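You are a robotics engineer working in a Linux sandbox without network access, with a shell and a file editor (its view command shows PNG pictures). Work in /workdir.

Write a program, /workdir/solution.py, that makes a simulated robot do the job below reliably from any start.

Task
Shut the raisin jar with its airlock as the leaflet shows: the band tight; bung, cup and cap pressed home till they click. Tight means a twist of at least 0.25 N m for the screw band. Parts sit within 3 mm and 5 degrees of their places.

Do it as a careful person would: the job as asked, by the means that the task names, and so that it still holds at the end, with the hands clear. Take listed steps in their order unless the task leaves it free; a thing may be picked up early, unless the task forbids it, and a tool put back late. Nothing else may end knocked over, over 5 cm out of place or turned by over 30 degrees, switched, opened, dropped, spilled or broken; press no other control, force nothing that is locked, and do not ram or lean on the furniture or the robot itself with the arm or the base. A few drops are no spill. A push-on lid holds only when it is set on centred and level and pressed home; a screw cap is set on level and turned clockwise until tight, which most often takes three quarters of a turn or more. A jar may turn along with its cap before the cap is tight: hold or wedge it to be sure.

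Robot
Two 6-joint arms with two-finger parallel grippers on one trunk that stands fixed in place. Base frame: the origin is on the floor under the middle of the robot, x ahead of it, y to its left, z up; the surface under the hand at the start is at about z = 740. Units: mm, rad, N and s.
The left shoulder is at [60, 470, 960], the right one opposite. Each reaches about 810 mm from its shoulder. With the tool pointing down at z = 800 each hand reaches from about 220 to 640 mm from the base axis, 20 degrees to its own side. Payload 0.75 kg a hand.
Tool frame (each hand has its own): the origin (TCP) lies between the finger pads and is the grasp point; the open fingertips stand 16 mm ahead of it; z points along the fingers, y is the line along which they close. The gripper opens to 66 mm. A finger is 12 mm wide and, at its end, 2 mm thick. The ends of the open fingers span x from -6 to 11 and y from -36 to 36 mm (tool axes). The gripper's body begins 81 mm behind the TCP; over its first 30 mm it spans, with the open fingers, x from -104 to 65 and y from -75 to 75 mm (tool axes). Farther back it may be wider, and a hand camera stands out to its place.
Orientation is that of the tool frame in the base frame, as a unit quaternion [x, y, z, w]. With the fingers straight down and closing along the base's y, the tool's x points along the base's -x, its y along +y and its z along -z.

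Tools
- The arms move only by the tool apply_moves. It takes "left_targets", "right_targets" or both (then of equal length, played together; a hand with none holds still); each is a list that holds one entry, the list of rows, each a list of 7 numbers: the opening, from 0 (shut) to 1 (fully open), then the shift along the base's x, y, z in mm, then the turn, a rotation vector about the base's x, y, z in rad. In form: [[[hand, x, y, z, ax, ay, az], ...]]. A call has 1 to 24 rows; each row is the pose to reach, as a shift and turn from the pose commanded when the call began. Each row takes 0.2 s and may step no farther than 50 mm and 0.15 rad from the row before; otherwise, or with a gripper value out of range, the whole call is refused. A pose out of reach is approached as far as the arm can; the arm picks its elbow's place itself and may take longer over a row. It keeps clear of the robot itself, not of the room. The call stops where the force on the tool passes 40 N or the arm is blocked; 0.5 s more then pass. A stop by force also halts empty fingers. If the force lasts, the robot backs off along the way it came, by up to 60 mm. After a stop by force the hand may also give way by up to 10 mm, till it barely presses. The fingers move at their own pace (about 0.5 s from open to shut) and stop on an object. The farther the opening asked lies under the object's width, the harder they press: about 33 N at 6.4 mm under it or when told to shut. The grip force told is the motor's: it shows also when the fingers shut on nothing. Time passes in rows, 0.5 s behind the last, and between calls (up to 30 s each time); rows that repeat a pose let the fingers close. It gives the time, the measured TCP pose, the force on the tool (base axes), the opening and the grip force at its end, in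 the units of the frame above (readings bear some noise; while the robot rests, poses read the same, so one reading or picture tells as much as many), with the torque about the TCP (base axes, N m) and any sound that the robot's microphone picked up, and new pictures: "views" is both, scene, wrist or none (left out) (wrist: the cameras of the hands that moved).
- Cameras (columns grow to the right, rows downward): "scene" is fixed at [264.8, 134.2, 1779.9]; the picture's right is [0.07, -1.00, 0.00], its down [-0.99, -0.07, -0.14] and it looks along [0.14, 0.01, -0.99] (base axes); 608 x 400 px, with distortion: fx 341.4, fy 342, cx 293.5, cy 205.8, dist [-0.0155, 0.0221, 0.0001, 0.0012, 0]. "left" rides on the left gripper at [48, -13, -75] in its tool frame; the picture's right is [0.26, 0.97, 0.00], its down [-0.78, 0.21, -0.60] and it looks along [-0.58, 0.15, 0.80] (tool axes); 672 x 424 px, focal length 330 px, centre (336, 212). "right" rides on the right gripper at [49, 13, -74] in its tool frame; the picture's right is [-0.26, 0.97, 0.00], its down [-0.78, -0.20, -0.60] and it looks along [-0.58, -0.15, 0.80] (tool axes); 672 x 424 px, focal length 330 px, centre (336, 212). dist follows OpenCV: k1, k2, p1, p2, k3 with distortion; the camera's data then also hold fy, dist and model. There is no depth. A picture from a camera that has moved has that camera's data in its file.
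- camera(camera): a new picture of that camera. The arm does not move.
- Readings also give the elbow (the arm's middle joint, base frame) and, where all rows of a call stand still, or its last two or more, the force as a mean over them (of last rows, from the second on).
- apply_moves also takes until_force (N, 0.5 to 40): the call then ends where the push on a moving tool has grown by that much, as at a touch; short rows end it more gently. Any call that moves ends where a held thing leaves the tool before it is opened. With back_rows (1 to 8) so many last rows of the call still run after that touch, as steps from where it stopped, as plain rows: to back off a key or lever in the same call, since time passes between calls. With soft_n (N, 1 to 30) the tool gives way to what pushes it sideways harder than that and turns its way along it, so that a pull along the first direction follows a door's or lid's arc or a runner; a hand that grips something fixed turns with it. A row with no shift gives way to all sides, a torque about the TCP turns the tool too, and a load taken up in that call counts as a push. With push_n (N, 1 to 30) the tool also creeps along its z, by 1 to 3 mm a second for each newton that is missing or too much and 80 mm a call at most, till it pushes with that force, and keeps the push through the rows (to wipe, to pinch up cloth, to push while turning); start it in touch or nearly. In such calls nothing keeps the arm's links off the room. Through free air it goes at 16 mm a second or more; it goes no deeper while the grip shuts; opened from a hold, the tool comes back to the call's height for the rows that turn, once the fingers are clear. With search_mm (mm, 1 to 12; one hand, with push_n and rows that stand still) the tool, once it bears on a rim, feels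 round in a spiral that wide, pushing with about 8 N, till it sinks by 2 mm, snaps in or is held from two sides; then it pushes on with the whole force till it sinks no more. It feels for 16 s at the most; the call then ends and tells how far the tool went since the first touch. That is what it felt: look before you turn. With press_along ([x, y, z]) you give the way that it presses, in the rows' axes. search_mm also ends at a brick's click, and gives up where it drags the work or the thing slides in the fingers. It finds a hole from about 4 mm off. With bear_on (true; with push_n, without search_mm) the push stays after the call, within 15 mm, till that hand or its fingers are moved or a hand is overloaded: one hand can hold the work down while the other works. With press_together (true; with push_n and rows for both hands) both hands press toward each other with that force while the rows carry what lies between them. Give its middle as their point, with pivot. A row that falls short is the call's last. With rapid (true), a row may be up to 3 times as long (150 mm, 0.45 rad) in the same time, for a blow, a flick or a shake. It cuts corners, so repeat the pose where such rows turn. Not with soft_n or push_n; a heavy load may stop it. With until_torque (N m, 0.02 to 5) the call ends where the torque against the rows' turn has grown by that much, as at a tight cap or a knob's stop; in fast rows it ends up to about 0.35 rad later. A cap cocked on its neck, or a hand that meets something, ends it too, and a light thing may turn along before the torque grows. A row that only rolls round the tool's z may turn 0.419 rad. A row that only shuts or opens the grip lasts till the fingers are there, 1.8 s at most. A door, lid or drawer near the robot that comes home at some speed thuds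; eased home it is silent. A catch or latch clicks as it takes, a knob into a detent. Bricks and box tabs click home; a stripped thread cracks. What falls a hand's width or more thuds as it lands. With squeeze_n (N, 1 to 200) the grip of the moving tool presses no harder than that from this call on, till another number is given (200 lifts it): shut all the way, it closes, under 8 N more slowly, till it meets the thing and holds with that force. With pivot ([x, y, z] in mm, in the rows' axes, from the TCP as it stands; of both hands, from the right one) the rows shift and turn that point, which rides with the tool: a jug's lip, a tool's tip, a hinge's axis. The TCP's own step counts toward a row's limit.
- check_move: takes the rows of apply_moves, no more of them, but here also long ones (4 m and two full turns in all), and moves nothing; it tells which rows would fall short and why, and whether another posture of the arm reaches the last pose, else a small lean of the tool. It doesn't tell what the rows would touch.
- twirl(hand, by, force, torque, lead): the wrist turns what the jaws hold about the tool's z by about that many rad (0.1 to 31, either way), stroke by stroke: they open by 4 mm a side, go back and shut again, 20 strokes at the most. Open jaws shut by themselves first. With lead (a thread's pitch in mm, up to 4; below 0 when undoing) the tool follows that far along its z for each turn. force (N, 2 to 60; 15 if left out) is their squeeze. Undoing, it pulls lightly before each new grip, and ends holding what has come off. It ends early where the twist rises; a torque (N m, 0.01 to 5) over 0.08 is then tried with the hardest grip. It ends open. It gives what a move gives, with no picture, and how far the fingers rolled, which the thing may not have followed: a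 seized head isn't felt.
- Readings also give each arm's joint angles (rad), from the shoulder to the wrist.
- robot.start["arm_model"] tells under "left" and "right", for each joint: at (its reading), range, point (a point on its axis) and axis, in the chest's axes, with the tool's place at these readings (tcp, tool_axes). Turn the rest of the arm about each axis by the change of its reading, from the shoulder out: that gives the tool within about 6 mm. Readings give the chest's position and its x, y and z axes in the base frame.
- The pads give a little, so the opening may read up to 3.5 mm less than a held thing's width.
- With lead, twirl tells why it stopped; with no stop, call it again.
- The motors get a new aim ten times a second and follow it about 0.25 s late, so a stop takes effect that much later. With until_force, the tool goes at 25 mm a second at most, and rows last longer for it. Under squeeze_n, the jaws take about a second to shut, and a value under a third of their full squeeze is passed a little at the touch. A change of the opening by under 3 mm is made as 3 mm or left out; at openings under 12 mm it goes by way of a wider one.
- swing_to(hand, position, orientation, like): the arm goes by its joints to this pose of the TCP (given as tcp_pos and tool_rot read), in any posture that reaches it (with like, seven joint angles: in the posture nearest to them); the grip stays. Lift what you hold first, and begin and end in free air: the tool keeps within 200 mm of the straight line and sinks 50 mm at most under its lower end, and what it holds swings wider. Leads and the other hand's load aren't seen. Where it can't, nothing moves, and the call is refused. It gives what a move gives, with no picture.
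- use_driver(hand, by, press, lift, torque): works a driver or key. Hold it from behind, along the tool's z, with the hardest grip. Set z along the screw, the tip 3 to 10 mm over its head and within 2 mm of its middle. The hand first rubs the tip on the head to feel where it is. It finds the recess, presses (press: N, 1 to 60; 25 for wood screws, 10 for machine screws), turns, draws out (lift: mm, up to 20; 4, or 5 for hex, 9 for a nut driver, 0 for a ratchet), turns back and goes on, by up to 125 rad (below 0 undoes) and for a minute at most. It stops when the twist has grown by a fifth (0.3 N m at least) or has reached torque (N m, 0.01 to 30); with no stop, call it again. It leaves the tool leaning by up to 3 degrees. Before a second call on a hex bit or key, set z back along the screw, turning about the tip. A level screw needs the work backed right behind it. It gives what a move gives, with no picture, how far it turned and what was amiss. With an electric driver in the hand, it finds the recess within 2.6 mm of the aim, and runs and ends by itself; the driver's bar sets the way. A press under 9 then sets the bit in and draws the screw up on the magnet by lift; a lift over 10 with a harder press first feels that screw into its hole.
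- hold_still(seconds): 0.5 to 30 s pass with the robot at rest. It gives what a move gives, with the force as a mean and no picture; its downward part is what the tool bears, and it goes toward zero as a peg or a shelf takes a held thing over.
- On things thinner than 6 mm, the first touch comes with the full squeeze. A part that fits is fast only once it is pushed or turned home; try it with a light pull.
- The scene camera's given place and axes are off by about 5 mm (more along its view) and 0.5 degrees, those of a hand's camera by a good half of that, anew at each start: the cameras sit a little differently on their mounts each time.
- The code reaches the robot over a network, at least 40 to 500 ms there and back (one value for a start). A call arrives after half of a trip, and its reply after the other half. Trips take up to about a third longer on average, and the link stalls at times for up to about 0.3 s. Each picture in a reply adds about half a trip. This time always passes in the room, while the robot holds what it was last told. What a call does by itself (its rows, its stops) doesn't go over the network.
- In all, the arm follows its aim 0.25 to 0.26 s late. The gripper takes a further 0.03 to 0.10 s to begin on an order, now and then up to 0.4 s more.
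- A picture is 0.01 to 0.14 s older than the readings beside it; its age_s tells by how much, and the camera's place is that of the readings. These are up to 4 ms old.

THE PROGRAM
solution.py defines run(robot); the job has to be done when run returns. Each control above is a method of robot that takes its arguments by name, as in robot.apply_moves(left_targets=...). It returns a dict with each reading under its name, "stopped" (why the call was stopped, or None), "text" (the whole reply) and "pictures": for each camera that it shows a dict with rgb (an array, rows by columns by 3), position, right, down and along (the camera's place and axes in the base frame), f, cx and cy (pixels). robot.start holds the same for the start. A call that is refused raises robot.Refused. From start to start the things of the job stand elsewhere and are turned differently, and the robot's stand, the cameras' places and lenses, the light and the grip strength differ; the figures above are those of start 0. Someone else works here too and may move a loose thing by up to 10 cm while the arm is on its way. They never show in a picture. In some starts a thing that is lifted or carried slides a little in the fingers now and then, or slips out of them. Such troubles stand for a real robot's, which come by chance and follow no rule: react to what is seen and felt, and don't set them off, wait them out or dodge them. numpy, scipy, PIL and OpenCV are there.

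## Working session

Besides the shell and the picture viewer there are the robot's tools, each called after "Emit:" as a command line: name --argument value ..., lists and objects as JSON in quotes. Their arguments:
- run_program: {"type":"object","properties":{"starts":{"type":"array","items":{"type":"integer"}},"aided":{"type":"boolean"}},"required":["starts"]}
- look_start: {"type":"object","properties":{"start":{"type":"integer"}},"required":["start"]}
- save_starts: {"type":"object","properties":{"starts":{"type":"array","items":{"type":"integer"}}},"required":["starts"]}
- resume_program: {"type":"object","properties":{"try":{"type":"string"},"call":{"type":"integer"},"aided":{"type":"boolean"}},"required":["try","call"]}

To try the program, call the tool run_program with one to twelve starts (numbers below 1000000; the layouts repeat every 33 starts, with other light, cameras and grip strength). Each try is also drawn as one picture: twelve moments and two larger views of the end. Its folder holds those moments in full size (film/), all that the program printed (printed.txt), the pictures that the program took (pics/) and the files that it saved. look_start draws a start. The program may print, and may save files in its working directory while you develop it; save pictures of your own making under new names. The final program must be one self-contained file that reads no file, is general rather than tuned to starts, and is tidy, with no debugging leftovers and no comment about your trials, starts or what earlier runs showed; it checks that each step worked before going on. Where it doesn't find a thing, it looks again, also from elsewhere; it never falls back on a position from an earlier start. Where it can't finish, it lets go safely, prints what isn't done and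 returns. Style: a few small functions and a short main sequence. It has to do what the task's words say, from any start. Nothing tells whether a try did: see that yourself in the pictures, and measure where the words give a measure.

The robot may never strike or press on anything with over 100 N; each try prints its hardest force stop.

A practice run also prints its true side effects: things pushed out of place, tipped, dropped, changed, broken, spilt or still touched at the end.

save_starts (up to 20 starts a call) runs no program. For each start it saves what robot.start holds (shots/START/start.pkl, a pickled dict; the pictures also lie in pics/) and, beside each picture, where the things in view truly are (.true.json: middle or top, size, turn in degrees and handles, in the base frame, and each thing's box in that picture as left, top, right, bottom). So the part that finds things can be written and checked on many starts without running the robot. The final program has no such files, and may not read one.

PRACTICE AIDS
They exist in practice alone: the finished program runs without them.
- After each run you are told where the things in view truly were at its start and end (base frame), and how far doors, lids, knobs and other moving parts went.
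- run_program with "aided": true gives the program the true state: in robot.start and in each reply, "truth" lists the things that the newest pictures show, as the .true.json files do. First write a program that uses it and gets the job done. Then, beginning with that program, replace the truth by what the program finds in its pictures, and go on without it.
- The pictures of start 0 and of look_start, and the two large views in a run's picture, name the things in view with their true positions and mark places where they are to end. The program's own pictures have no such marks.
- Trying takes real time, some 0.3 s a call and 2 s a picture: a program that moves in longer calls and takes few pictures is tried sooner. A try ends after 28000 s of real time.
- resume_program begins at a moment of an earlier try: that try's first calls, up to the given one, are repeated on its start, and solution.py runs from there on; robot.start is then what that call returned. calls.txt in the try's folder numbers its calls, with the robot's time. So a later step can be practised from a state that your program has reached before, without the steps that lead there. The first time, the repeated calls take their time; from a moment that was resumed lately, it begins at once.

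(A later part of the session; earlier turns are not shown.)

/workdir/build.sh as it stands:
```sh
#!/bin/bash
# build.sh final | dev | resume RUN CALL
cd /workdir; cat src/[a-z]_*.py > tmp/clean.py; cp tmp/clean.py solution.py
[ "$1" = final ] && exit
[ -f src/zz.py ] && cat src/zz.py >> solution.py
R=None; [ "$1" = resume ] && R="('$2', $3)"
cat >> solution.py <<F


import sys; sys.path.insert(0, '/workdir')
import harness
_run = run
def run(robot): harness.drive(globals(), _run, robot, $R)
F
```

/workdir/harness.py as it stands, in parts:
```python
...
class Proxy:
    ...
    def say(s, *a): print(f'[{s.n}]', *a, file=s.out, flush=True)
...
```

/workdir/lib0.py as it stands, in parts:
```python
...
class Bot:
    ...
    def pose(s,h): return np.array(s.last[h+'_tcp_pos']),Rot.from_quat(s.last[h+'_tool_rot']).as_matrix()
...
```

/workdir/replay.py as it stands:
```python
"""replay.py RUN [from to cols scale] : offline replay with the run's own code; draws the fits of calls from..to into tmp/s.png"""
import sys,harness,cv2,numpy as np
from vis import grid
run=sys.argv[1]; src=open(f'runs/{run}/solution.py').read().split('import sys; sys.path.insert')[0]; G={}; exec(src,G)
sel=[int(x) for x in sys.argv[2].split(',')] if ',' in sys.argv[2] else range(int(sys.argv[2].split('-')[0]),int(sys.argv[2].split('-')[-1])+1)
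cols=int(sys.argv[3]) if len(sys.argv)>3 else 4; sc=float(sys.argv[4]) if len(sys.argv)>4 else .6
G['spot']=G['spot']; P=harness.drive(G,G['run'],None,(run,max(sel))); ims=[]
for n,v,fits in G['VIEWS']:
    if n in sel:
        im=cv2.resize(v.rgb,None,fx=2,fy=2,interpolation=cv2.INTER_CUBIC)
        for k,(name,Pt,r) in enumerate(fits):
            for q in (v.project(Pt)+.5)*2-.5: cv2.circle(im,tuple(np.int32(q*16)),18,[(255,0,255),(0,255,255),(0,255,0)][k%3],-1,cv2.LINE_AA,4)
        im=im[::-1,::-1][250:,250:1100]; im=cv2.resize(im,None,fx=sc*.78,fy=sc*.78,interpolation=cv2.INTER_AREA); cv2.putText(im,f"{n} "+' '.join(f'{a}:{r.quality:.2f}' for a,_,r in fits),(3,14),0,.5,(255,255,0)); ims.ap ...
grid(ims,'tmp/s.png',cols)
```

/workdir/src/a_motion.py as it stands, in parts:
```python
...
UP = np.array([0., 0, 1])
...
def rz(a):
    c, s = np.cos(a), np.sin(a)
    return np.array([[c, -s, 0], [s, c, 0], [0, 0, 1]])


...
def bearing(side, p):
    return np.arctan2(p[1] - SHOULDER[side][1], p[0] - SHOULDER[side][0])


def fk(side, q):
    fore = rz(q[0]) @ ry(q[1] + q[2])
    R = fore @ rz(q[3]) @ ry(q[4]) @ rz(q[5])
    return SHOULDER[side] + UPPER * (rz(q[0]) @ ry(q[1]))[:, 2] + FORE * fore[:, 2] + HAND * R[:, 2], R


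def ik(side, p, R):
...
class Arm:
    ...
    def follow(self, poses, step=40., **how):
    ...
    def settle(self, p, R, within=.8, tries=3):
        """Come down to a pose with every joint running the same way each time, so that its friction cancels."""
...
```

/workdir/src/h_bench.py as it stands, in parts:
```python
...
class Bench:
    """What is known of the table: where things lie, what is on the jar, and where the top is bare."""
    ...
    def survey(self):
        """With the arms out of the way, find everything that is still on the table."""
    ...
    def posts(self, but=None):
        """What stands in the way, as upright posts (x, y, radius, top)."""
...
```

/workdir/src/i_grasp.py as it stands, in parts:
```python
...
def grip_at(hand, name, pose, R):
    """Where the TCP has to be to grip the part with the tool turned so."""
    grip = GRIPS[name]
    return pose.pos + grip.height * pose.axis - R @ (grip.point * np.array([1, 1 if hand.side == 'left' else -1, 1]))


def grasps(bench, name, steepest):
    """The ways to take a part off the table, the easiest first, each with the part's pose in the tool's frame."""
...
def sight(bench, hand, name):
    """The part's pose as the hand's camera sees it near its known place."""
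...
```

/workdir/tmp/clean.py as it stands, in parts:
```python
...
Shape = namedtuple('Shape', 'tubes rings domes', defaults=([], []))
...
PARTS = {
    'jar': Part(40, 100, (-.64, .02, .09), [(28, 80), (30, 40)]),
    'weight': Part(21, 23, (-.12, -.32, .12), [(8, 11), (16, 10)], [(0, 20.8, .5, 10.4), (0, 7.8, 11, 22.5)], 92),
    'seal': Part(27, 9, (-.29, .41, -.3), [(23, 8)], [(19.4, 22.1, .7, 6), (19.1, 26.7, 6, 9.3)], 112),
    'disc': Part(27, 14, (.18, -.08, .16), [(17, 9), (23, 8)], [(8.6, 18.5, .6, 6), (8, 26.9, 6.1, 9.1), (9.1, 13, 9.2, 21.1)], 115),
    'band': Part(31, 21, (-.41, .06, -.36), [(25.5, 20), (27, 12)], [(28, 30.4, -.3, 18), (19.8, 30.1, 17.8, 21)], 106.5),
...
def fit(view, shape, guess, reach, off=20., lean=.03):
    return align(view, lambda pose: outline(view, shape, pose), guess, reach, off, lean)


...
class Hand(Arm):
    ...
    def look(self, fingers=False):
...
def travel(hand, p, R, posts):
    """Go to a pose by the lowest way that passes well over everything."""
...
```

```bash
cd /workdir; head -16 runs/016_start0/out.txt | cut -c1-220; echo; cut -c1-230 runs/016_start3/out.txt | head -90
```

```text
[2] calibrate left True [-0.9  0.7 -2.2]
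[4] calibrate right True [-0.6 -0.9 -7.1]
[5] survey jar:0.62(19) weight:0.86(12) seal:0.53(13) disc:0.70(11) band:0.63(13) bung:0.77(14) cup:0.54(9) bell:0.53(14) cap:0.76(12) block:0.50(12) <jar 509,94 z740-858 yaw101 tilt0>
[5] site [524.  83. 740.] -> [460. 110. 740.] left []
[5] PICK jar left q [-0.69, 0.99, 0.82, -0.03, 1.06, 0.11] tilt 16
[8]   settle t14.8 err [ 1.2  1.9 -1. ] 0.3deg
[9]   spot jar 0.13 [536.  77. 740.] 0
[9] SETBACK the jar is not where it was
[12] survey jar:0.63(19) weight:0.87(12) seal:0.54(13) disc:0.69(11) band:0.65(13) bung:0.79(12) cup:0.54(5) bell:0.53(14) cap:0.76(10) block:0.50(12) <jar 509,94 z740-858 yaw101 tilt0>
[12] site [524.  83. 740.] -> [460. 110. 740.] left []
[12] PICK jar left q [-0.69, 0.99, 0.82, -0.03, 1.06, 0.11] tilt 16
[15]   settle t31.3 err [-0.6  0.   2.6] 0.5deg
[16]   spot jar 0.12 [538.  85. 740.] 0
[16] SETBACK the jar is not where it was
[19] survey jar:0.64(17) weight:0.87(12) seal:0.54(13) disc:0.70(11) band:0.66(13) bung:0.77(10) cup:0.53(9) bell:0.53(14) cap:0.76(10) block:0.52(12) <jar 509,94 z740-858 yaw101 tilt0>
[19] site [524.  86. 740.] -> [460. 110. 740.] left []

[2] calibrate left True [-2.2 -0.2  0.5]
[4] calibrate right True [-3.8  0.5  3. ]
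[5] survey jar:0.53(15) weight:0.70(9) seal:0.72(11) disc:0.81(8) band:0.94(9) bung:0.75(9) cup:0.44(6) bell:0.69(9) cap:0.91(9) block:0.76(11) <jar 404,-46 z740-858 yaw1 tilt0>
[5] site [419. -49. 740.] -> [410. -60. 740.] right []
[5] PICK jar right q [0.86, 1.02, 0.74, -0.0, 1.38, 0.08] tilt 0
[9]   settle t16.6 err [1.9 0.3 0.7] 0.4deg
[10]   spot jar 0.23 [413. -41. 740.] 0
[10]   fit jar r14 [405.9 -45.1 858.2] d [-7.1 -4.1  0.2] ax [-0.7  1. ] q0.40 <jar 404,-46 z740-858 yaw1 tilt0>
[12]   settle t20.3 err [-0.8  1.  -1.4] 0.5deg
[13]   fit jar r4 [405.2 -44.1 857.7] d [-0.7  1.  -0.5] ax [-0.9  1.3] q0.39 <jar 404,-46 z740-858 yaw1 tilt0>
[14]   follow/shift t22.1 [405.9 -42.7 866.9] aim [407.6 -40.4 872. ] F [0.8 2.1 3.2] T [-0.1, 0.0, 0.02] w66.0 q5 0.11 {'until_force': 12}  
[15]   fit jar r2 [405.2 -43.9 857.5] d [-0.   0.3 -0.2] ax [-0.8  1.3] q0.34 <jar 404,-46 z740-858 yaw1 tilt0>
[16]   jaws/grip t24.1 [405.9 -42.7 866.2] aim [407.6 -40.4 872. ] F [5.  5.5 8. ] T [-0.27, 0.19, -0.01] w53.3 q5 0.11 {'squeeze_n': 200}  
[16]   held [  1.    0.  127.2] [  0.    0.  -57.3]
[19]   follow/shift t29.1 [394.5 -56.7 866.6] aim [398.4 -51.1 897.4] F [-1.7 -2.3 -2.2] T [0.23, -0.13, 0.0] w53.3 q5 0.11 {'until_force': 5} stopped in row 6 (right hand): the force on the tool changed by as much as was asked; t
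[19] LET_GO jar
[24] survey jar:0.51(16) weight:0.69(9) seal:0.72(11) disc:0.82(8) band:0.94(9) bung:0.74(9) cup:0.44(5) bell:0.66(9) cap:0.91(9) block:0.75(11) <jar 391,-61 z740-858 yaw1 tilt0>
[24] site [407. -64. 740.] -> [407. -64. 740.] right []
[25] survey jar:0.51(16) weight:0.70(9) seal:0.72(11) disc:0.83(8) band:0.94(9) bung:0.74(9) cup:0.44(5) bell:0.66(9) cap:0.90(9) block:0.75(11) <jar 391,-61 z740-858 yaw1 tilt0>
[25] SET_ASIDE weight
[25] PICK weight left q [-0.78, 0.77, 1.58, -0.0, 0.79, 0.01] tilt 0
[28]   settle t51.1 err [2.6 0.3 2.2] 0.5deg
[29]   spot weight 0.81 [356. 173. 740.] 0
[29]   fit weight r14 [353.3 173.6 739.1] d [-2.7  0.6 -0.9] ax [0.1 0. ] q0.40 <weight 355,179 z740-763 yaw122 tilt0>
[31]   settle t55.0 err [-0.2  1.5  0.3] 0.6deg
[32]   fit weight r4 [354.2 175.5 739.6] d [0.9 1.9 0.4] ax [0.1 0.1] q0.40 <weight 355,179 z740-763 yaw122 tilt0>
[33]   follow/shift t56.8 [354.8 174.6 769.3] aim [357.8 173.2 773.6] F [-0.1  0.1  2.4] T [0.06, 0.11, 0.0] w40.0 q5 -0.01 {'until_force': 12}  
[34]   fit weight r2 [354.1 175.9 739.6] d [-0.1  0.3  0.1] ax [0.2 0.1] q0.35 <weight 355,179 z740-763 yaw122 tilt0>
[35]   jaws/grip t59.2 [355.4 175.1 768.3] aim [357.8 173.2 773.6] F [ 0.3 -0.2  4.1] T [0.08, 0.09, 0.01] w14.6 q5 -0.01 {'squeeze_n': 20}  
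[35]   held [ 1.4  0.  29.8] [  0.4   0.  -57.3]
[38]   settle t64.6 err [-1.7 -0.7 -0.4] 0.3deg
[39]   follow/shift t67.8 [272.6  55.1 768.3] aim [274.9  53.9 772.9] F [ 1.  -2.5  0.6] T [0.01, 0.1, 0.01] w14.6 q5 0.05 {'until_force': 5} stopped in row 12 (left hand): the force on the tool changed by as much as was asked; th
[39] LET_GO weight
[45] survey jar:0.52(16) weight:0.60(9) seal:0.72(11) disc:0.80(8) band:0.94(9) bung:0.72(9) cup:0.44(5) bell:0.65(9) cap:0.92(9) block:0.76(11) <jar 391,-61 z740-858 yaw1 tilt0>
[45] PICK weight right q [1.17, 1.21, 0.7, 0.0, 1.24, -0.4] tilt 0
[49]   settle t90.9 err [ 4.  -1.8  1.3] 0.2deg
[50]   spot weight 0.48 [275.  57. 740.] 0
[50]   fit weight r14 [275.3  60.5 740.6] d [0.3 3.5 0.6] ax [-0.8  0.8] q0.50 <weight 274,59 z740-763 yaw108 tilt0>
[52]   settle t94.7 err [-1.5  0.9 -1.4] 0.5deg
[53]   fit weight r4 [273.8  60.2 741.5] d [-1.4 -0.3  0.9] ax [-0.8  0.9] q0.40 <weight 274,59 z740-763 yaw108 tilt0>
[54]   follow/shift t96.5 [272.1  61.5 771.2] aim [273.7  68.2 782.8] F [ -3.6 -11.    2.1] T [-0.08, 0.01, 0.07] w40.0 q5 -0.36 {'until_force': 12}  
[55]   fit weight r2 [273.8  60.8 741.7] d [-0.   0.7  0.2] ax [-0.7  0.9] q0.40 <weight 274,59 z740-763 yaw108 tilt0>
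[56]   jaws/grip t98.8 [272.   61.8 771.3] aim [273.7  68.2 782.8] F [-3.8 -8.1  2.9] T [0.01, -0.09, 0.03] w14.6 q5 -0.36 {'squeeze_n': 20}  
[56]   held [-0.3  0.  29.3] [  0.5   0.  -57.3]
[56] INSERT
[59]   settle t105.5 err [ 0.8 -2.7  4.4] 0.4deg
[60]   fit weight r3 [363.  -23.5 890.1] d [ 0.2 -0.5 -0.1] ax [ 0.2 -0.4] q0.39 <weight 362,-25 z888-914 yaw64 tilt2>
[60]   fit jar r24 [394.  -60.4 859. ] d [-13.    3.6   1. ] ax [-0.7  1.1] q0.34 <jar 391,-61 z740-858 yaw1 tilt0>
[63]   settle t111.8 err [0.4 1.9 0.8] 0.5deg
[64]   fit weight r1.5 [393.6 -58.5 866.8] d [-0.1 -0.   0.1] ax [-0.7  1.5] q0.43 <weight 392,-59 z865-889 yaw63 tilt0>
[64]   fit jar r1.5 [393.1 -60.1 858.6] d [-1.   0.3 -0.4] ax [-0.9  1.1] q0.35 <jar 391,-61 z740-858 yaw1 tilt0>
[65]   settle t113.8 err [-0.2 -0.   0.8] 0.4deg
[66]   fit weight r1.5 [392.1 -59.8 866. ] d [-0.  -0.   0.1] ax [-0.5  0.9] q0.47 <weight 391,-61 z865-889 yaw63 tilt1>
[66]   fit jar r1.5 [393.3 -60.  858.3] d [ 0.2  0.1 -0.2] ax [-1.1  1.2] q0.38 <jar 391,-61 z740-858 yaw1 tilt0>
[67]   follow/shift t117.7 [391.5 -58.7 862.4] aim [391.4 -55.9 868.9] F [-0.4 -0.4  0.5] T [0.11, -0.06, -0.01] w14.6 q5 0.12 {'until_force': 5} stopped in row 12 (right hand): the force on the tool changed by as much as was aske
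[67] LET_GO weight
[71]   fit weight r8 [392.7 -60.7 833.9] d [-1.1 -0.2  1.5] ax [-0.6  1. ] q0.40 <weight 390,-61 z832-855 yaw63 tilt0>
[74] survey jar:0.52(16) seal:0.72(11) disc:0.80(8) band:0.93(9) bung:0.72(9) cup:0.44(5) bell:0.65(9) cap:0.91(9) block:0.76(11) <jar 391,-61 z740-858 yaw1 tilt0> <weight 390,-61 z832-855 yaw63 tilt0>
[74] PICK seal left q [-0.75, 0.91, 1.43, -0.04, 0.39, 0.08] tilt 24
[77]   settle t138.6 err [-0.1  1.1  2.5] 0.7deg
[78]   spot seal 0.23 [436.  83. 740.] 0
[78]   fit seal r14 [430.   87.3 743.9] d [-6.   4.3  3.9] ax [-0.1  0.7] q0.54 <seal 431,90 z740-749 yaw4 tilt0>
[80]   settle t142.5 err [-1.5 -0.1 -2.6] 0.2deg
[81]   fit seal r4 [433.   88.8 742. ] d [ 3.   1.6 -1.9] ax [0.4 1. ] q0.36 <seal 431,90 z740-749 yaw4 tilt0>
[83]   settle t146.0 err [-0.6 -0.3  0.8] 0.1deg
[84]   fit seal r4 [432.9  88.6 742.1] d [-0.1 -0.2  0.1] ax [0.6 1.2] q0.39 <seal 431,90 z740-749 yaw4 tilt0>
[85]   follow/shift t148.0 [445.8 108.5 760.1] aim [450.8 107.7 762.4] F [-2.1  1.2  6.6] T [0.11, 0.21, 0.01] w24.8 q5 -0.11 {'until_force': 12}  
[86]   fit seal r2 [433.3  89.1 741.9] d [ 0.4  0.5 -0.2] ax [0.8 1.4] q0.40 <seal 431,90 z740-749 yaw4 tilt0>
[87]   jaws/grip t150.1 [444.2 105.8 760. ] aim [450.8 107.7 762.4] F [-1.4  0.2  5.7] T [0.1, 0.24, -0.02] w7.8 q5 -0.10 {'squeeze_n': 15}  
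[87]   held [  2.8 -23.   18.7] [-23.6   0.  -52.2]
[87] INSERT
[90]   settle t157.0 err [ 3.   0.7 -7.1] 0.3deg
[91]   fit seal r3 [463.4 -30.3 878.6] d [-0.2  2.1 -1.1] ax [0.1 0. ] q0.50 <seal 463,-28 z876-887 yaw-15 tilt1>
[91]   fit jar r24 [394.1 -67.7 861.7] d [-12.9  -3.7   3.7] ax [0.5 1. ] q0.20 <jar 391,-61 z740-858 yaw1 tilt0>
[91] SETBACK the jar is not where it was
[91] END <weight 390,-61 z832-855 yaw63 tilt0> <seal 463,-28 z876-887 yaw-15 tilt1> <disc 341,95 z740-761 yaw-16 tilt0> <band 321,-152 z740-761 yaw81 tilt0> <bung 303,12 z740-759 yaw176 tilt0> <bell 318,-72 z740-770 yaw-106 tilt0>
```

```bash
cd /workdir; cut -c1-230 runs/016_start6/out.txt | head -75
```

```text
[2] calibrate left True [-2.3  3.9  3.3]
[4] calibrate right True [-0.5  1.6 -0.6]
[5] survey jar:0.56(6) weight:0.78(4) seal:0.95(5) disc:0.92(3) band:0.46(4) bung:0.78(3) cup:0.69(5) bell:0.76(0) cap:1.01(4) block:0.67(3) <jar 486,119 z740-858 yaw-158 tilt0>
[5] site [491. 116. 740.] -> [470. 140. 740.] left []
[5] PICK jar left q [-0.69, 1.04, 0.7, -0.0, 1.4, 0.1] tilt 0
[9]   settle t14.8 err [ 1.   0.5 -1.2] 0.3deg
[10]   spot jar 0.20 [491. 116. 740.] 0
[10]   fit jar r14 [490.1 111.7 855.6] d [-0.9 -4.3 -2.4] ax [-2.5 -0.4] q0.37 <jar 486,119 z740-858 yaw-158 tilt0>
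[12]   settle t18.0 err [0.3 0.7 0.3] 0.1deg
[13]   fit jar r4 [486.1 110.1 855.3] d [-3.9 -1.5 -0.3] ax [-3.5 -1.1] q0.32 <jar 486,119 z740-858 yaw-158 tilt0>
[15]   settle t21.0 err [ 0.5  0.1 -0.6] 0.3deg
[16]   fit jar r4 [485.7 109.4 856.1] d [-0.4 -0.8  0.8] ax [-4.1 -1.4] q0.40 <jar 486,119 z740-858 yaw-158 tilt0>
[17]   follow/shift t22.3 [488.1 108.8 864.1] aim [490.7 108.7 869.7] F [ 1.1 -1.7  2.6] T [0.04, 0.05, 0.09] w65.9 q5 -0.07 {'until_force': 12}  
[18]   fit jar r2 [485.1 109.2 856. ] d [-0.6 -0.2 -0. ] ax [-4.1 -1.5] q0.39 <jar 486,119 z740-858 yaw-158 tilt0>
[19]   jaws/grip t23.9 [487.4 108.  863.7] aim [490.7 108.7 869.7] F [ 4.8 -4.5  7.8] T [0.29, -0.05, 0.13] w53.3 q5 -0.07 {'squeeze_n': 200}  
[19]   held [  2.2   0.  126.1] [  0.5  -0.  -57.3]
[22]   follow/shift t28.7 [463.3 133.1 863.6] aim [468.9 132.6 894.1] F [ 0.8 -1.   0. ] T [0.02, -0.22, 0.01] w53.3 q5 -0.07 {'until_force': 5} stopped in row 6 (left hand): the force on the tool changed by as much as was asked; 
[22] LET_GO jar
[27] survey jar:0.57(7) weight:0.81(4) seal:0.90(5) disc:0.94(3) band:0.47(4) bung:0.76(6) cup:0.69(5) bell:0.75(0) cap:0.99(1) block:0.69(3) <jar 460,144 z740-858 yaw-158 tilt0>
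[27] site [467. 143. 740.] -> [467. 143. 740.] left []
[28] survey jar:0.57(7) weight:0.79(4) seal:0.90(5) disc:0.93(4) band:0.46(4) bung:0.74(6) cup:0.67(5) bell:0.76(0) cap:1.01(4) block:0.67(3) <jar 460,144 z740-858 yaw-158 tilt0>
[28] PICK weight left q [-0.44, 0.68, 1.76, -0.0, 0.71, 0.08] tilt 0
[31]   settle t46.4 err [ 2.7 -1.8  2.3] 0.2deg
[32]   spot weight 0.90 [411. 297. 740.] 0
[32]   fit weight r14 [409.4 299.  737.6] d [-1.6  2.  -2.4] ax [-2.1 -0.3] q0.32 <weight 404,302 z740-763 yaw63 tilt0>
[33]   settle t48.1 err [ 1.   0.4 -0.3] 0.2deg
[34]   fit weight r4 [410.9 297.7 738.3] d [ 1.5 -1.3  0.7] ax [-2.1 -0.3] q0.02 <weight 326,253 z740-763 yaw58 tilt0>
[35]   follow/shift t49.4 [410.2 299.  767.6] aim [413.1 297.5 770.8] F [-1.   0.   3.4] T [0.01, 0.1, 0.08] w40.0 q5 -0.03 {'until_force': 12}  
[36]   fit weight r2 [411.2 297.7 738.5] d [0.3 0.  0.2] ax [-2.1 -0.3] q0.03 <weight 326,253 z740-763 yaw58 tilt0>
[37]   jaws/grip t51.5 [409.5 298.9 766.4] aim [413.1 297.5 770.8] F [-1.2  0.6  0.8] T [-0.07, -0.08, -0.03] w0.0 q5 -0.04 {'squeeze_n': 20}  
[38] SETBACK the fingers missed the weight
[41] survey jar:0.56(7) weight:0.78(1) seal:0.91(5) disc:0.93(4) band:0.47(4) bung:0.75(6) cup:0.67(5) bell:0.77(0) cap:0.99(4) block:0.68(3) <jar 460,144 z740-858 yaw-158 tilt0>
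[41] PICK weight left q [-0.68, 0.59, 1.93, -0.0, 0.62, 0.1] tilt 0
[44]   settle t65.9 err [-0.2 -1.1  1.4] 0.3deg
[45]   spot weight 0.78 [332. 244. 740.] 0
[45]   fit weight r14 [330.6 245.8 738.9] d [-1.4  1.8 -1.1] ax [-2.3 -0.4] q0.44 <weight 326,253 z740-763 yaw58 tilt0>
[46]   settle t67.9 err [ 0.1  0.3 -0.8] 0.3deg
[47]   fit weight r4 [327.7 243.3 738.3] d [-2.9 -2.5 -0.6] ax [-2.4 -0.3] q0.35 <weight 326,253 z740-763 yaw58 tilt0>
[48]   settle t69.4 err [ 0.2 -0.4  0.2] 0.3deg
[49]   fit weight r4 [327.  243.1 739.3] d [-0.7 -0.3  1. ] ax [-2.4 -0.2] q0.40 <weight 326,253 z740-763 yaw58 tilt0>
[50]   follow/shift t70.7 [327.3 242.2 770.1] aim [328.7 243.1 771.4] F [ 0.2 -1.8  2.6] T [0.07, 0.05, 0.11] w40.0 q5 -0.02 {'until_force': 12}  
[51]   fit weight r2 [326.2 242.6 739.7] d [-0.8 -0.4  0.4] ax [-2.4 -0. ] q0.40 <weight 326,253 z740-763 yaw58 tilt0>
[52]   jaws/grip t72.4 [326.9 243.1 768.9] aim [328.7 243.1 771.4] F [ 1.1 -2.   4.1] T [0.06, 0.15, 0.05] w14.8 q5 -0.02 {'squeeze_n': 20}  
[52]   held [ 2.6  0.  30.6] [  0.2   0.  -57.3]
[52] INSERT
[55]   settle t78.3 err [-0.6  2.2 -2.4] 0.3deg
[56]   fit weight r3 [423.3 100.5 885.5] d [ 0.7 -0.5  1. ] ax [0.2 0. ] q0.40 <weight 423,109 z885-913 yaw56 tilt4>
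[56]   fit jar r24 [468.  135.9 855.9] d [ 1.  -7.1 -2.1] ax [-3.9 -0. ] q0.31 <jar 460,144 z740-858 yaw-158 tilt0>
[58]   settle t82.2 err [-0.1 -0.4 -0.2] 0.1deg
[59]   fit weight r1.5 [467.3 135.  863.2] d [-0.2  0.   0.3] ax [-4.  0.] q0.48 <weight 466,144 z862-887 yaw56 tilt1>
[59]   fit jar r1.5 [467.3 135.7 855.8] d [-0.7 -0.2 -0.1] ax [-3.9 -0. ] q0.16 <jar 460,144 z740-858 yaw-158 tilt0>
[60]   follow/shift t83.9 [467.2 133.4 886.6] aim [469.8 135.4 892.1] F [-3.1  1.7  0.4] T [-0.02, -0.15, 0.03] w14.8 q5 -0.07 {'until_force': 5} stopped in row 5 (left hand): the force on the tool changed by as much as was asked;
[63]   settle t87.9 err [-0.7  0.1 -0. ] 0.3deg
[64]   fit weight r1.5 [466.3 135.6 862.3] d [0.1 0.2 0.1] ax [-4.1 -0.1] q0.45 <weight 465,144 z862-886 yaw57 tilt1>
[64]   fit jar r1.5 [466.  135.4 855.6] d [-1.3 -0.3 -0.2] ax [-3.9 -0. ] q0.17 <jar 460,144 z740-858 yaw-158 tilt0>
[65]   follow/shift t89.5 [465.  135.4 886.7] aim [468.7 139.1 885.3] F [-2.2  0.4 -0.7] T [-0.04, -0.13, 0.01] w14.8 q5 -0.07 {'until_force': 5} stopped in row 4 (left hand): the force on the tool changed by as much as was asked;
[69]   settle t94.7 err [-0.1 -0.1 -0.4] 0.4deg
[70]   fit weight r1.5 [465.8 135.  861.8] d [-0.  0.  0.] ax [-3.8  0.2] q0.45 <weight 465,143 z862-886 yaw56 tilt1>
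[70]   fit jar r1.5 [464.6 135.1 855.8] d [-1.4 -0.3  0.2] ax [-3.8 -0.1] q0.28 <jar 460,144 z740-858 yaw-158 tilt0>
[72]   settle t97.6 err [-0.3 -0.4 -0.2] 0.2deg
[73]   fit weight r1.5 [463.5 134.4 862.5] d [-0.  0.  0.] ax [-3.8 -0.3] q0.45 <weight 463,143 z862-886 yaw57 tilt1>
[73]   fit jar r1.5 [464.  134.9 856. ] d [-0.6 -0.2  0.3] ax [-3.8 -0.1] q0.29 <jar 460,144 z740-858 yaw-158 tilt0>
[74]   follow/shift t101.0 [462.7 133.2 861. ] aim [468.2 139.1 852.5] F [-4.4  2.2  0.3] T [-0.06, -0.16, 0.02] w14.8 q5 -0.06 {'until_force': 5} stopped in row 12 (left hand): the force on the tool changed by as much as was aske
[74] LET_GO weight
[78]   fit weight r8 [467.5 135.8 832.3] d [1.7 0.8 2.2] ax [-4.3 -0.9] q0.53 <weight 462,143 z832-855 yaw57 tilt0>
[81] survey jar:0.56(7) seal:0.91(5) disc:0.93(3) band:0.45(4) bung:0.75(6) cup:0.66(5) bell:0.77(0) cap:0.98(4) block:0.66(3) <jar 460,144 z740-858 yaw-158 tilt0> <weight 462,143 z832-855 yaw57 tilt0>
[81] PICK seal left q [-0.43, 0.92, 1.31, 0.0, 0.9, -0.17] tilt 0
[84]   settle t120.6 err [ -3.7   4.5 -12. ] 0.9deg
[85]   spot seal 0.31 [484. 244. 740.] 0
[85]   fit seal r14 [486.4 241.5 736.9] d [ 2.4 -2.5 -3.1] ax [-3.6  0.3] q0.47 <seal 485,244 z740-749 yaw-38 tilt0>
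[86]   settle t122.5 err [0.4 0.5 0.3] 0.2deg
[87]   fit seal r4 [484.3 238.5 738.6] d [-2.1 -2.9  1.6] ax [-3.7  0.2] q0.45 <seal 485,244 z740-749 yaw-38 tilt0>
[88]   settle t124.0 err [0.9 0.  0.3] 0.5deg
[89]   fit seal r4 [484.7 238.3 738.8] d [ 0.4 -0.3  0.3] ax [-3.7  0. ] q0.48 <seal 485,244 z740-749 yaw-38 tilt0>
[90]   follow/shift t125.5 [490.6 261.  757.5] aim [493.6 261.3 761.1] F [ 1.1 -1.5  2.3] T [0.03, 0.09, 0.11] w24.1 q5 0.22 {'until_force': 12}  
```

```bash
cd /workdir; cut -c1-200 runs/016_start6/out.txt | sed -n '76,128p' | grep -v settle; python3 replay.py 016_start6 56,59,64,73,96,99,104,109 4 .6; cp tmp/s.png tmp/s1.png; python3 replay.py 016_start3 10,60,64,91 4 .6; python3 -c "
import cv2,numpy as np
a,b=cv2.imread('tmp/s1.png'),cv2.imread('tmp/s.png'); w=min(a.shape[1],b.shape[1]); cv2.imwrite('tmp/s.png',np.vstack([a[:,:w],b[:,:w]]))"
```

```text
[91]   fit seal r2 [483.6 237.8 738.8] d [-1.2 -0.5 -0. ] ax [-3.7 -0.1] q0.42 <seal 485,244 z740-749 yaw-38 tilt0>
[92]   jaws/grip t127.0 [489.3 261.5 755.1] aim [493.6 261.3 761.1] F [-1.5 -0.3  5.2] T [-0.05, 0.05, 0.02] w7.6 q5 0.22 {'squeeze_n': 15}  
[92]   held [  1.9 -23.   18.2] [  0.2  -0.  -57.3]
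[92] INSERT
[96]   fit seal r3 [496.9 196.5 885.8] d [-0.4  0.4 -0. ] ax [0.1 0.4] q0.50 <seal 497,203 z889-902 yaw-57 tilt4>
[96]   fit jar r24 [466.5 127.5 838.4] d [ -0.5 -15.5 -19.6] ax [-3.4 -0.2] q0.26 <jar 460,144 z740-858 yaw-158 tilt0>
[100]   fit seal r1.5 [465.5 121.2 854.4] d [ 0.2 -0.2  0.2] ax [-4.1  0.7] q0.40 <seal 466,129 z858-869 yaw-57 tilt1>
[100]   fit jar r1.5 [466.3 127.9 838.4] d [-0.2  0.5 -0. ] ax [-3.4 -0.2] q0.19 <jar 461,144 z740-859 yaw-158 tilt1>
[104]   fit seal r1.5 [466.9 121.2 855.2] d [0.3 0.2 0.2] ax [-4.   0.9] q0.38 <seal 467,130 z857-871 yaw-57 tilt3>
[104]   fit jar r1.5 [466.2 128.2 838.5] d [-0.1  0.3  0.1] ax [-3.4 -0.2] q0.15 <jar 460,144 z740-858 yaw-159 tilt0>
[108]   fit seal r1.5 [472.7 132.3 854.8] d [-0.  0. -0.] ax [-4.2  0.2] q0.41 <seal 473,140 z857-870 yaw-56 tilt3>
[108]   fit jar r1.5 [466.4 127.8 838.4] d [ 0.2 -0.4 -0.1] ax [-3.4 -0.2] q0.21 <jar 461,145 z740-858 yaw-158 tilt0>
[112]   fit seal r1.5 [472.7 132.3 854.6] d [-0.1 -0.  -0.1] ax [-3.9  0.3] q0.39 <seal 473,140 z857-870 yaw-55 tilt2>
[112]   fit jar r1.5 [466.7 127.4 838.5] d [ 0.3 -0.5  0.1] ax [-3.4 -0.2] q0.18 <jar 461,145 z740-858 yaw-158 tilt0>
[113]   follow/shift t154.0 [483.7 151.7 873.8] aim [483.9 151.7 873.5] F [-7.1  5.1 -0.5] T [0.04, -0.06, 0.08] w7.6 q5 0.18 {'until_force': 5} stopped in row 4 (left hand): the force on the tool cha
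[118]   fit seal r1.5 [464.8 132.9 854.8] d [-0.4  0.5 -0. ] ax [-3.7 -0.6] q0.33 <seal 465,140 z858-870 yaw-57 tilt1>
[118]   fit jar r1.5 [466.8 126.8 838.4] d [ 0.1 -0.5 -0.1] ax [-3.4 -0.2] q0.20 <jar 461,146 z740-858 yaw-159 tilt0>
[122]   fit seal r1.5 [471.6 126.8 856.2] d [ 0.3 -0.4  0.4] ax [-5.   0.8] q0.36 <seal 472,135 z858-871 yaw-57 tilt2>
[122]   fit jar r1.5 [467.2 126.5 838.6] d [ 0.4 -0.3  0.2] ax [-3.4 -0.2] q0.19 <jar 463,146 z740-858 yaw-161 tilt0>
[126]   fit seal r1.5 [475.3 124.7 855.7] d [-0.1  0.   0.1] ax [-4.9  1.1] q0.39 <seal 476,133 z858-870 yaw-56 tilt3>
[126]   fit jar r1.5 [467.6 127.3 838.7] d [0.4 0.8 0.1] ax [-3.4 -0.2] q0.19 <jar 464,147 z740-858 yaw-163 tilt0>
[130]   fit seal r1.5 [475.2 124.4 856. ] d [-0.1 -0.1  0.1] ax [-5.   1.3] q0.38 <seal 476,133 z858-870 yaw-56 tilt3>
[130]   fit jar r1.5 [467.7 127.4 838.7] d [ 0.1  0.  -0. ] ax [-3.4 -0.2] q0.19 <jar 464,147 z740-858 yaw-163 tilt0>
[131]   follow/shift t172.2 [486.  144.2 874.1] aim [486.6 144.2 873.8] F [-7.4  5.4 -0.7] T [-0.01, -0.11, 0.05] w7.6 q5 0.16 {'until_force': 5} stopped in row 3 (left hand): the force on the tool ch
the fingers missed the weight
the jar is not where it was
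```

View /workdir/tmp/s.png

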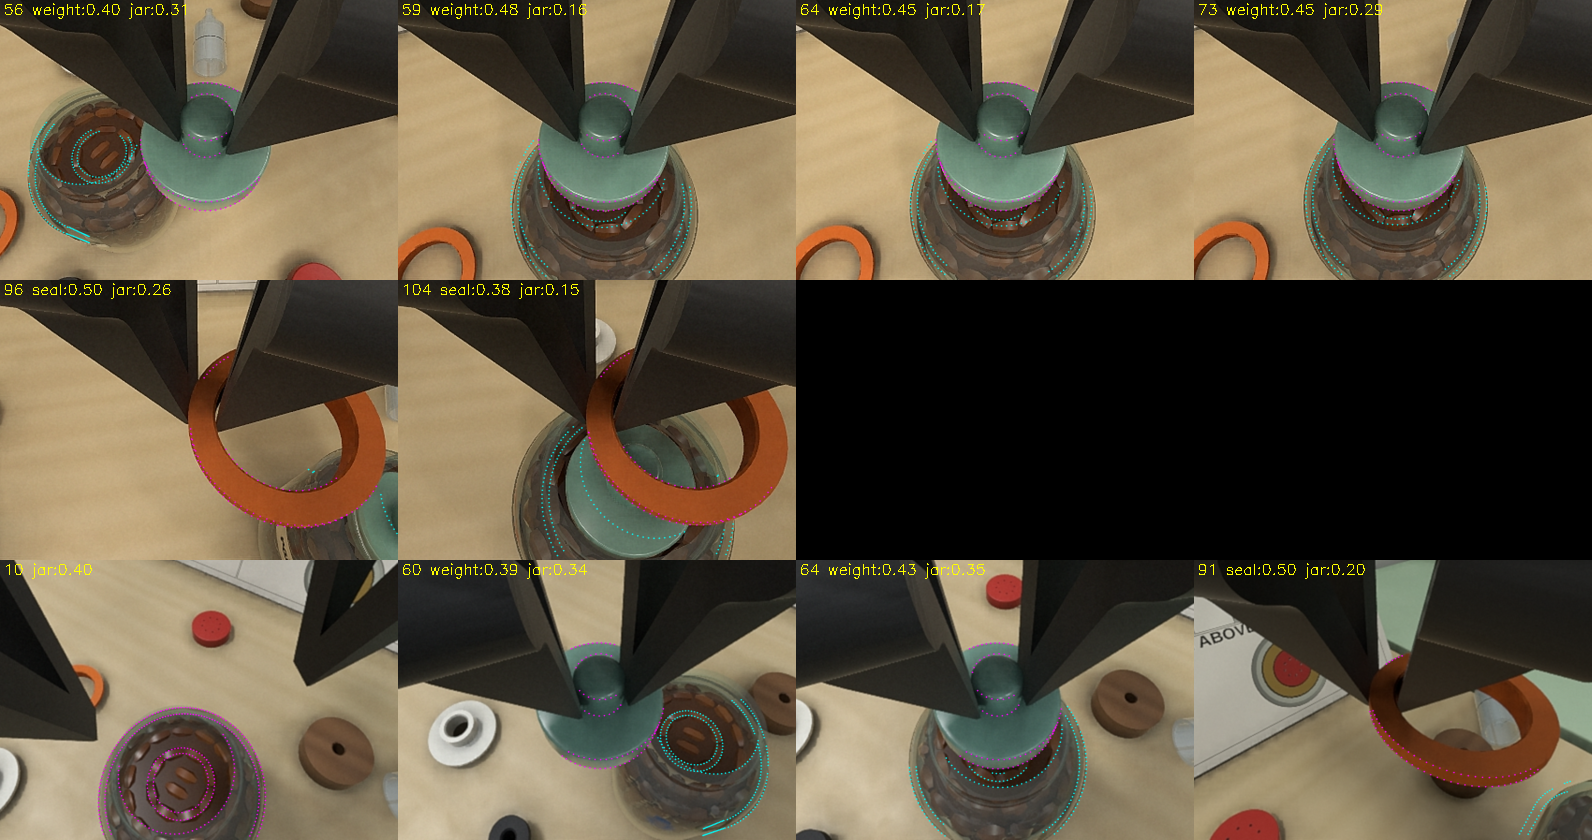

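```bash
cd /workdir; cat > src/zz.py <<'E'


def run(robot):
    bench = Bench(robot); bench.survey(); say = robot.say
    name = 'band'
    for _ in range(3):
        try:
            grasp = grasps(bench, name, 1)[0][0]; hand = grasp.hand; hand.parked = False; R = grasp.rot
            over = grip_at(hand, name, bench.things[name], R) + UP * 45
            travel(hand, over - UP * 25, R, bench.posts()); hand.settle(over, R, 1, 3); pose = sight(bench, hand, name); break
        except Setback:
            bench.survey()
    q0 = ik(hand.side, *hand.aim); ref = pose; B = rz(bearing(hand.side, pose.pos))
    def shot(tag):
        p = fit(hand.look(), Shape(PARTS[name].tubes), ref, 7, 20., .03)
        say('SHOT', tag, 'rad/tan/z', (p.pos - ref.pos) @ B, 'ax', np.degrees((p.axis - ref.axis) @ B)[:2], 'lag', 1000 * (ik(hand.side, hand.pos, hand.rot) - q0), round(p.quality, 2))
    for j in range(6):
        e = np.eye(6)[j] * (1 if j != 4 else -1)
        for s, size in ((1, .07), (-1, .07), (1, .07), (-1, .07)) + (((1, .018), (1, .018), (-1, .07), (1, .03), (1, .03), (-1, .07), (1, .045), (1, .045)) if j == 0 else ()):
            size = min(size, .04) if j in (1, 2) and s < 0 else size
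            far = fk(hand.side, q0 - s * size * e)
            hand.follow([far, far, fk(hand.side, q0 - s * .4 * size * e), fk(hand.side, q0)]); shot(f'j{j} {s:+d} {size}')
E
./build.sh dev
```

```text
(no output)
```

Emit:
run_program --starts '[6,0]'

```text
start 6: the program ran to its end; ended at 66 s after 74 calls; force stops 0; side effects: none; picture: runs/017_start6/film.png
truly, at the start (base frame, mm): raisin jar middle [486.0, 119.0, 799.0], turned -158.0 degrees; stoneware weight middle [404.0, 302.0, 752.0], turned 63.0 degrees; jar seal middle [485.0, 244.0, 745.0], turned -38.0 degrees; lid disc middle [601.0, 131.0, 750.0], turned -8.0 degrees; airlock bell middle [341.0, -88.0, 755.0], turned 160.0 degrees; screw band middle [423.0, -131.0, 750.0], turned 96.0 degrees; bored bung middle [414.0, 200.0, 749.0], turned -176.0 degrees; airlock cup middle [561.0, 17.0, 756.0], turned -28.0 degrees; vent cap middle [340.0, 58.0, 746.0], turned 57.0 degrees; dried starter pack middle [385.0, 375.0, 748.0], turned -4.0 degrees; airlock block middle [590.0, -70.0, 750.0], turned -90.0 degrees; salt pack middle [495.0, 375.0, 748.0], turned 5.0 degrees
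truly, at the end (base frame, mm): raisin jar middle [486.0, 119.0, 799.0], turned -158.0 degrees; stoneware weight middle [404.0, 302.0, 752.0], turned 63.0 degrees; jar seal middle [485.0, 244.0, 745.0], turned -38.0 degrees; lid disc middle [601.0, 131.0, 750.0], turned -8.0 degrees; airlock bell middle [341.0, -88.0, 755.0], turned 160.0 degrees; screw band middle [423.0, -131.0, 750.0], turned 96.0 degrees; bored bung middle [414.0, 200.0, 749.0], turned -176.0 degrees; airlock cup middle [561.0, 17.0, 756.0], turned -28.0 degrees; vent cap middle [340.0, 58.0, 746.0], turned 57.0 degrees; airlock block middle [590.0, -70.0, 750.0], turned -90.0 degrees; brown mailer right front ear middle [370.0, 558.0, 741.0], turned to -0.0 degrees (shut 90.0, open 0.0); brown mailer front wall middle [369.0, 670.0, 741.0], turned to 0.0 degrees (shut 90.0, open 0.0); brown mailer right outer wall middle [451.0, 546.0, 741.0], turned to -0.0 degrees (shut 90.0, open 0.0); brown mailer right wall top middle [451.0, 512.0, 741.0], turned to -0.0 degrees (shut 90.0, open 0.0); brown mailer right inner wall middle [451.0, 479.0, 741.0], turned to -0.0 degrees (shut 90.0, open 0.0); dried starter pack middle [385.0, 375.0, 748.0], turned -4.0 degrees
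truly, parts that move: brown mailer right front ear turns from 90 (shut) to 0 (open) degrees: -0 at the start, -0 to -0 on the way, -0 at the end; brown mailer front wall turns from 90 (shut) to 0 (open) degrees: 0 at the start, 0 to 0 on the way, 0 at the end; brown mailer right outer wall turns from 90 (shut) to 0 (open) degrees: -0 at the start, -0 to -0 on the way, -0 at the end; brown mailer right wall top turns from 90 (shut) to 0 (open) degrees: -0 at the start, -0 to -0 on the way, -0 at the end; brown mailer right inner wall turns from 90 (shut) to 0 (open) degrees: -0 at the start, -0 to -0 on the way, -0 at the end; brown mailer right back ear turns from 90 (shut) to 0 (open) degrees: 0 at the start, 0 to 0 on the way, 0 at the end

start 0: the program ran to its end; ended at 81 s after 75 calls; force stops 0; side effects: none; picture: runs/017_start0/film.png
truly, at the start (base frame, mm): raisin jar middle [509.0, 94.0, 799.0], turned 101.0 degrees; stoneware weight middle [362.0, 124.0, 752.0], turned -160.0 degrees; jar seal middle [485.0, 224.0, 745.0], turned 19.0 degrees; lid disc middle [282.0, 154.0, 750.0], turned -154.0 degrees; airlock bell middle [602.0, 130.0, 755.0], turned 21.0 degrees; screw band middle [438.0, -36.0, 750.0], turned -87.0 degrees; bored bung middle [283.0, 54.0, 749.0], turned -125.0 degrees; airlock cup middle [618.0, -35.0, 756.0], turned -40.0 degrees; vent cap middle [349.0, 0.0, 746.0], turned 78.0 degrees; airlock block middle [540.0, -70.0, 750.0], turned -90.0 degrees; dried starter pack middle [335.0, 375.0, 748.0], turned -4.0 degrees; salt pack middle [445.0, 375.0, 748.0], turned 5.0 degrees; malt tin middle [545.0, 380.0, 748.0], turned -90.0 degrees; brown mailer right inner wall middle [401.0, 479.0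, 741.0], turned to -0.0 degrees (shut 90.0, open 0.0); brown mailer right wall top middle [401.0, 512.0, 741.0], turned to -0.0 degrees (shut 90.0, open 0.0)
truly, at the end (base frame, mm): raisin jar middle [509.0, 94.0, 799.0], turned 101.0 degrees; stoneware weight middle [362.0, 124.0, 752.0], turned -160.0 degrees; jar seal middle [485.0, 224.0, 745.0], turned 19.0 degrees; lid disc middle [282.0, 154.0, 750.0], turned -154.0 degrees; airlock bell middle [602.0, 130.0, 755.0], turned 21.0 degrees; screw band middle [438.0, -36.0, 750.0], turned -87.0 degrees; bored bung middle [283.0, 54.0, 749.0], turned -125.0 degrees; airlock cup middle [618.0, -35.0, 756.0], turned -40.0 degrees; vent cap middle [349.0, 0.0, 746.0], turned 78.0 degrees; airlock block middle [540.0, -70.0, 750.0], turned -90.0 degrees; brown mailer right front ear middle [320.0, 558.0, 741.0], turned to -0.0 degrees (shut 90.0, open 0.0); brown mailer right outer wall middle [401.0, 546.0, 741.0], turned to -0.0 degrees (shut 90.0, open 0.0); brown mailer right wall top middle [401.0, 512.0, 741.0], turned to -0.0 degrees (shut 90.0, open 0.0); brown mailer front wall middle [319.0, 670.0, 741.0], turned to 0.0 degrees (shut 90.0, open 0.0); brown mailer right inner wall middle [401.0, 479.0, 741.0], turned to -0.0 degrees (shut 90.0, open 0.0); brown mailer middle [401.0, 670.0, 741.0], turned -90.0 degrees
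truly, parts that move: brown mailer right inner wall turns from 90 (shut) to 0 (open) degrees: -0 at the start, -0 to -0 on the way, -0 at the end; brown mailer right wall top turns from 90 (shut) to 0 (open) degrees: -0 at the start, -0 to -0 on the way, -0 at the end; brown mailer right front ear turns from 90 (shut) to 0 (open) degrees: -0 at the start, -0 to -0 on the way, -0 at the end; brown mailer right outer wall turns from 90 (shut) to 0 (open) degrees: -0 at the start, -0 to -0 on the way, -0 at the end; brown mailer front wall turns from 90 (shut) to 0 (open) degrees: 0 at the start, 0 to 0 on the way, 0 at the end
```

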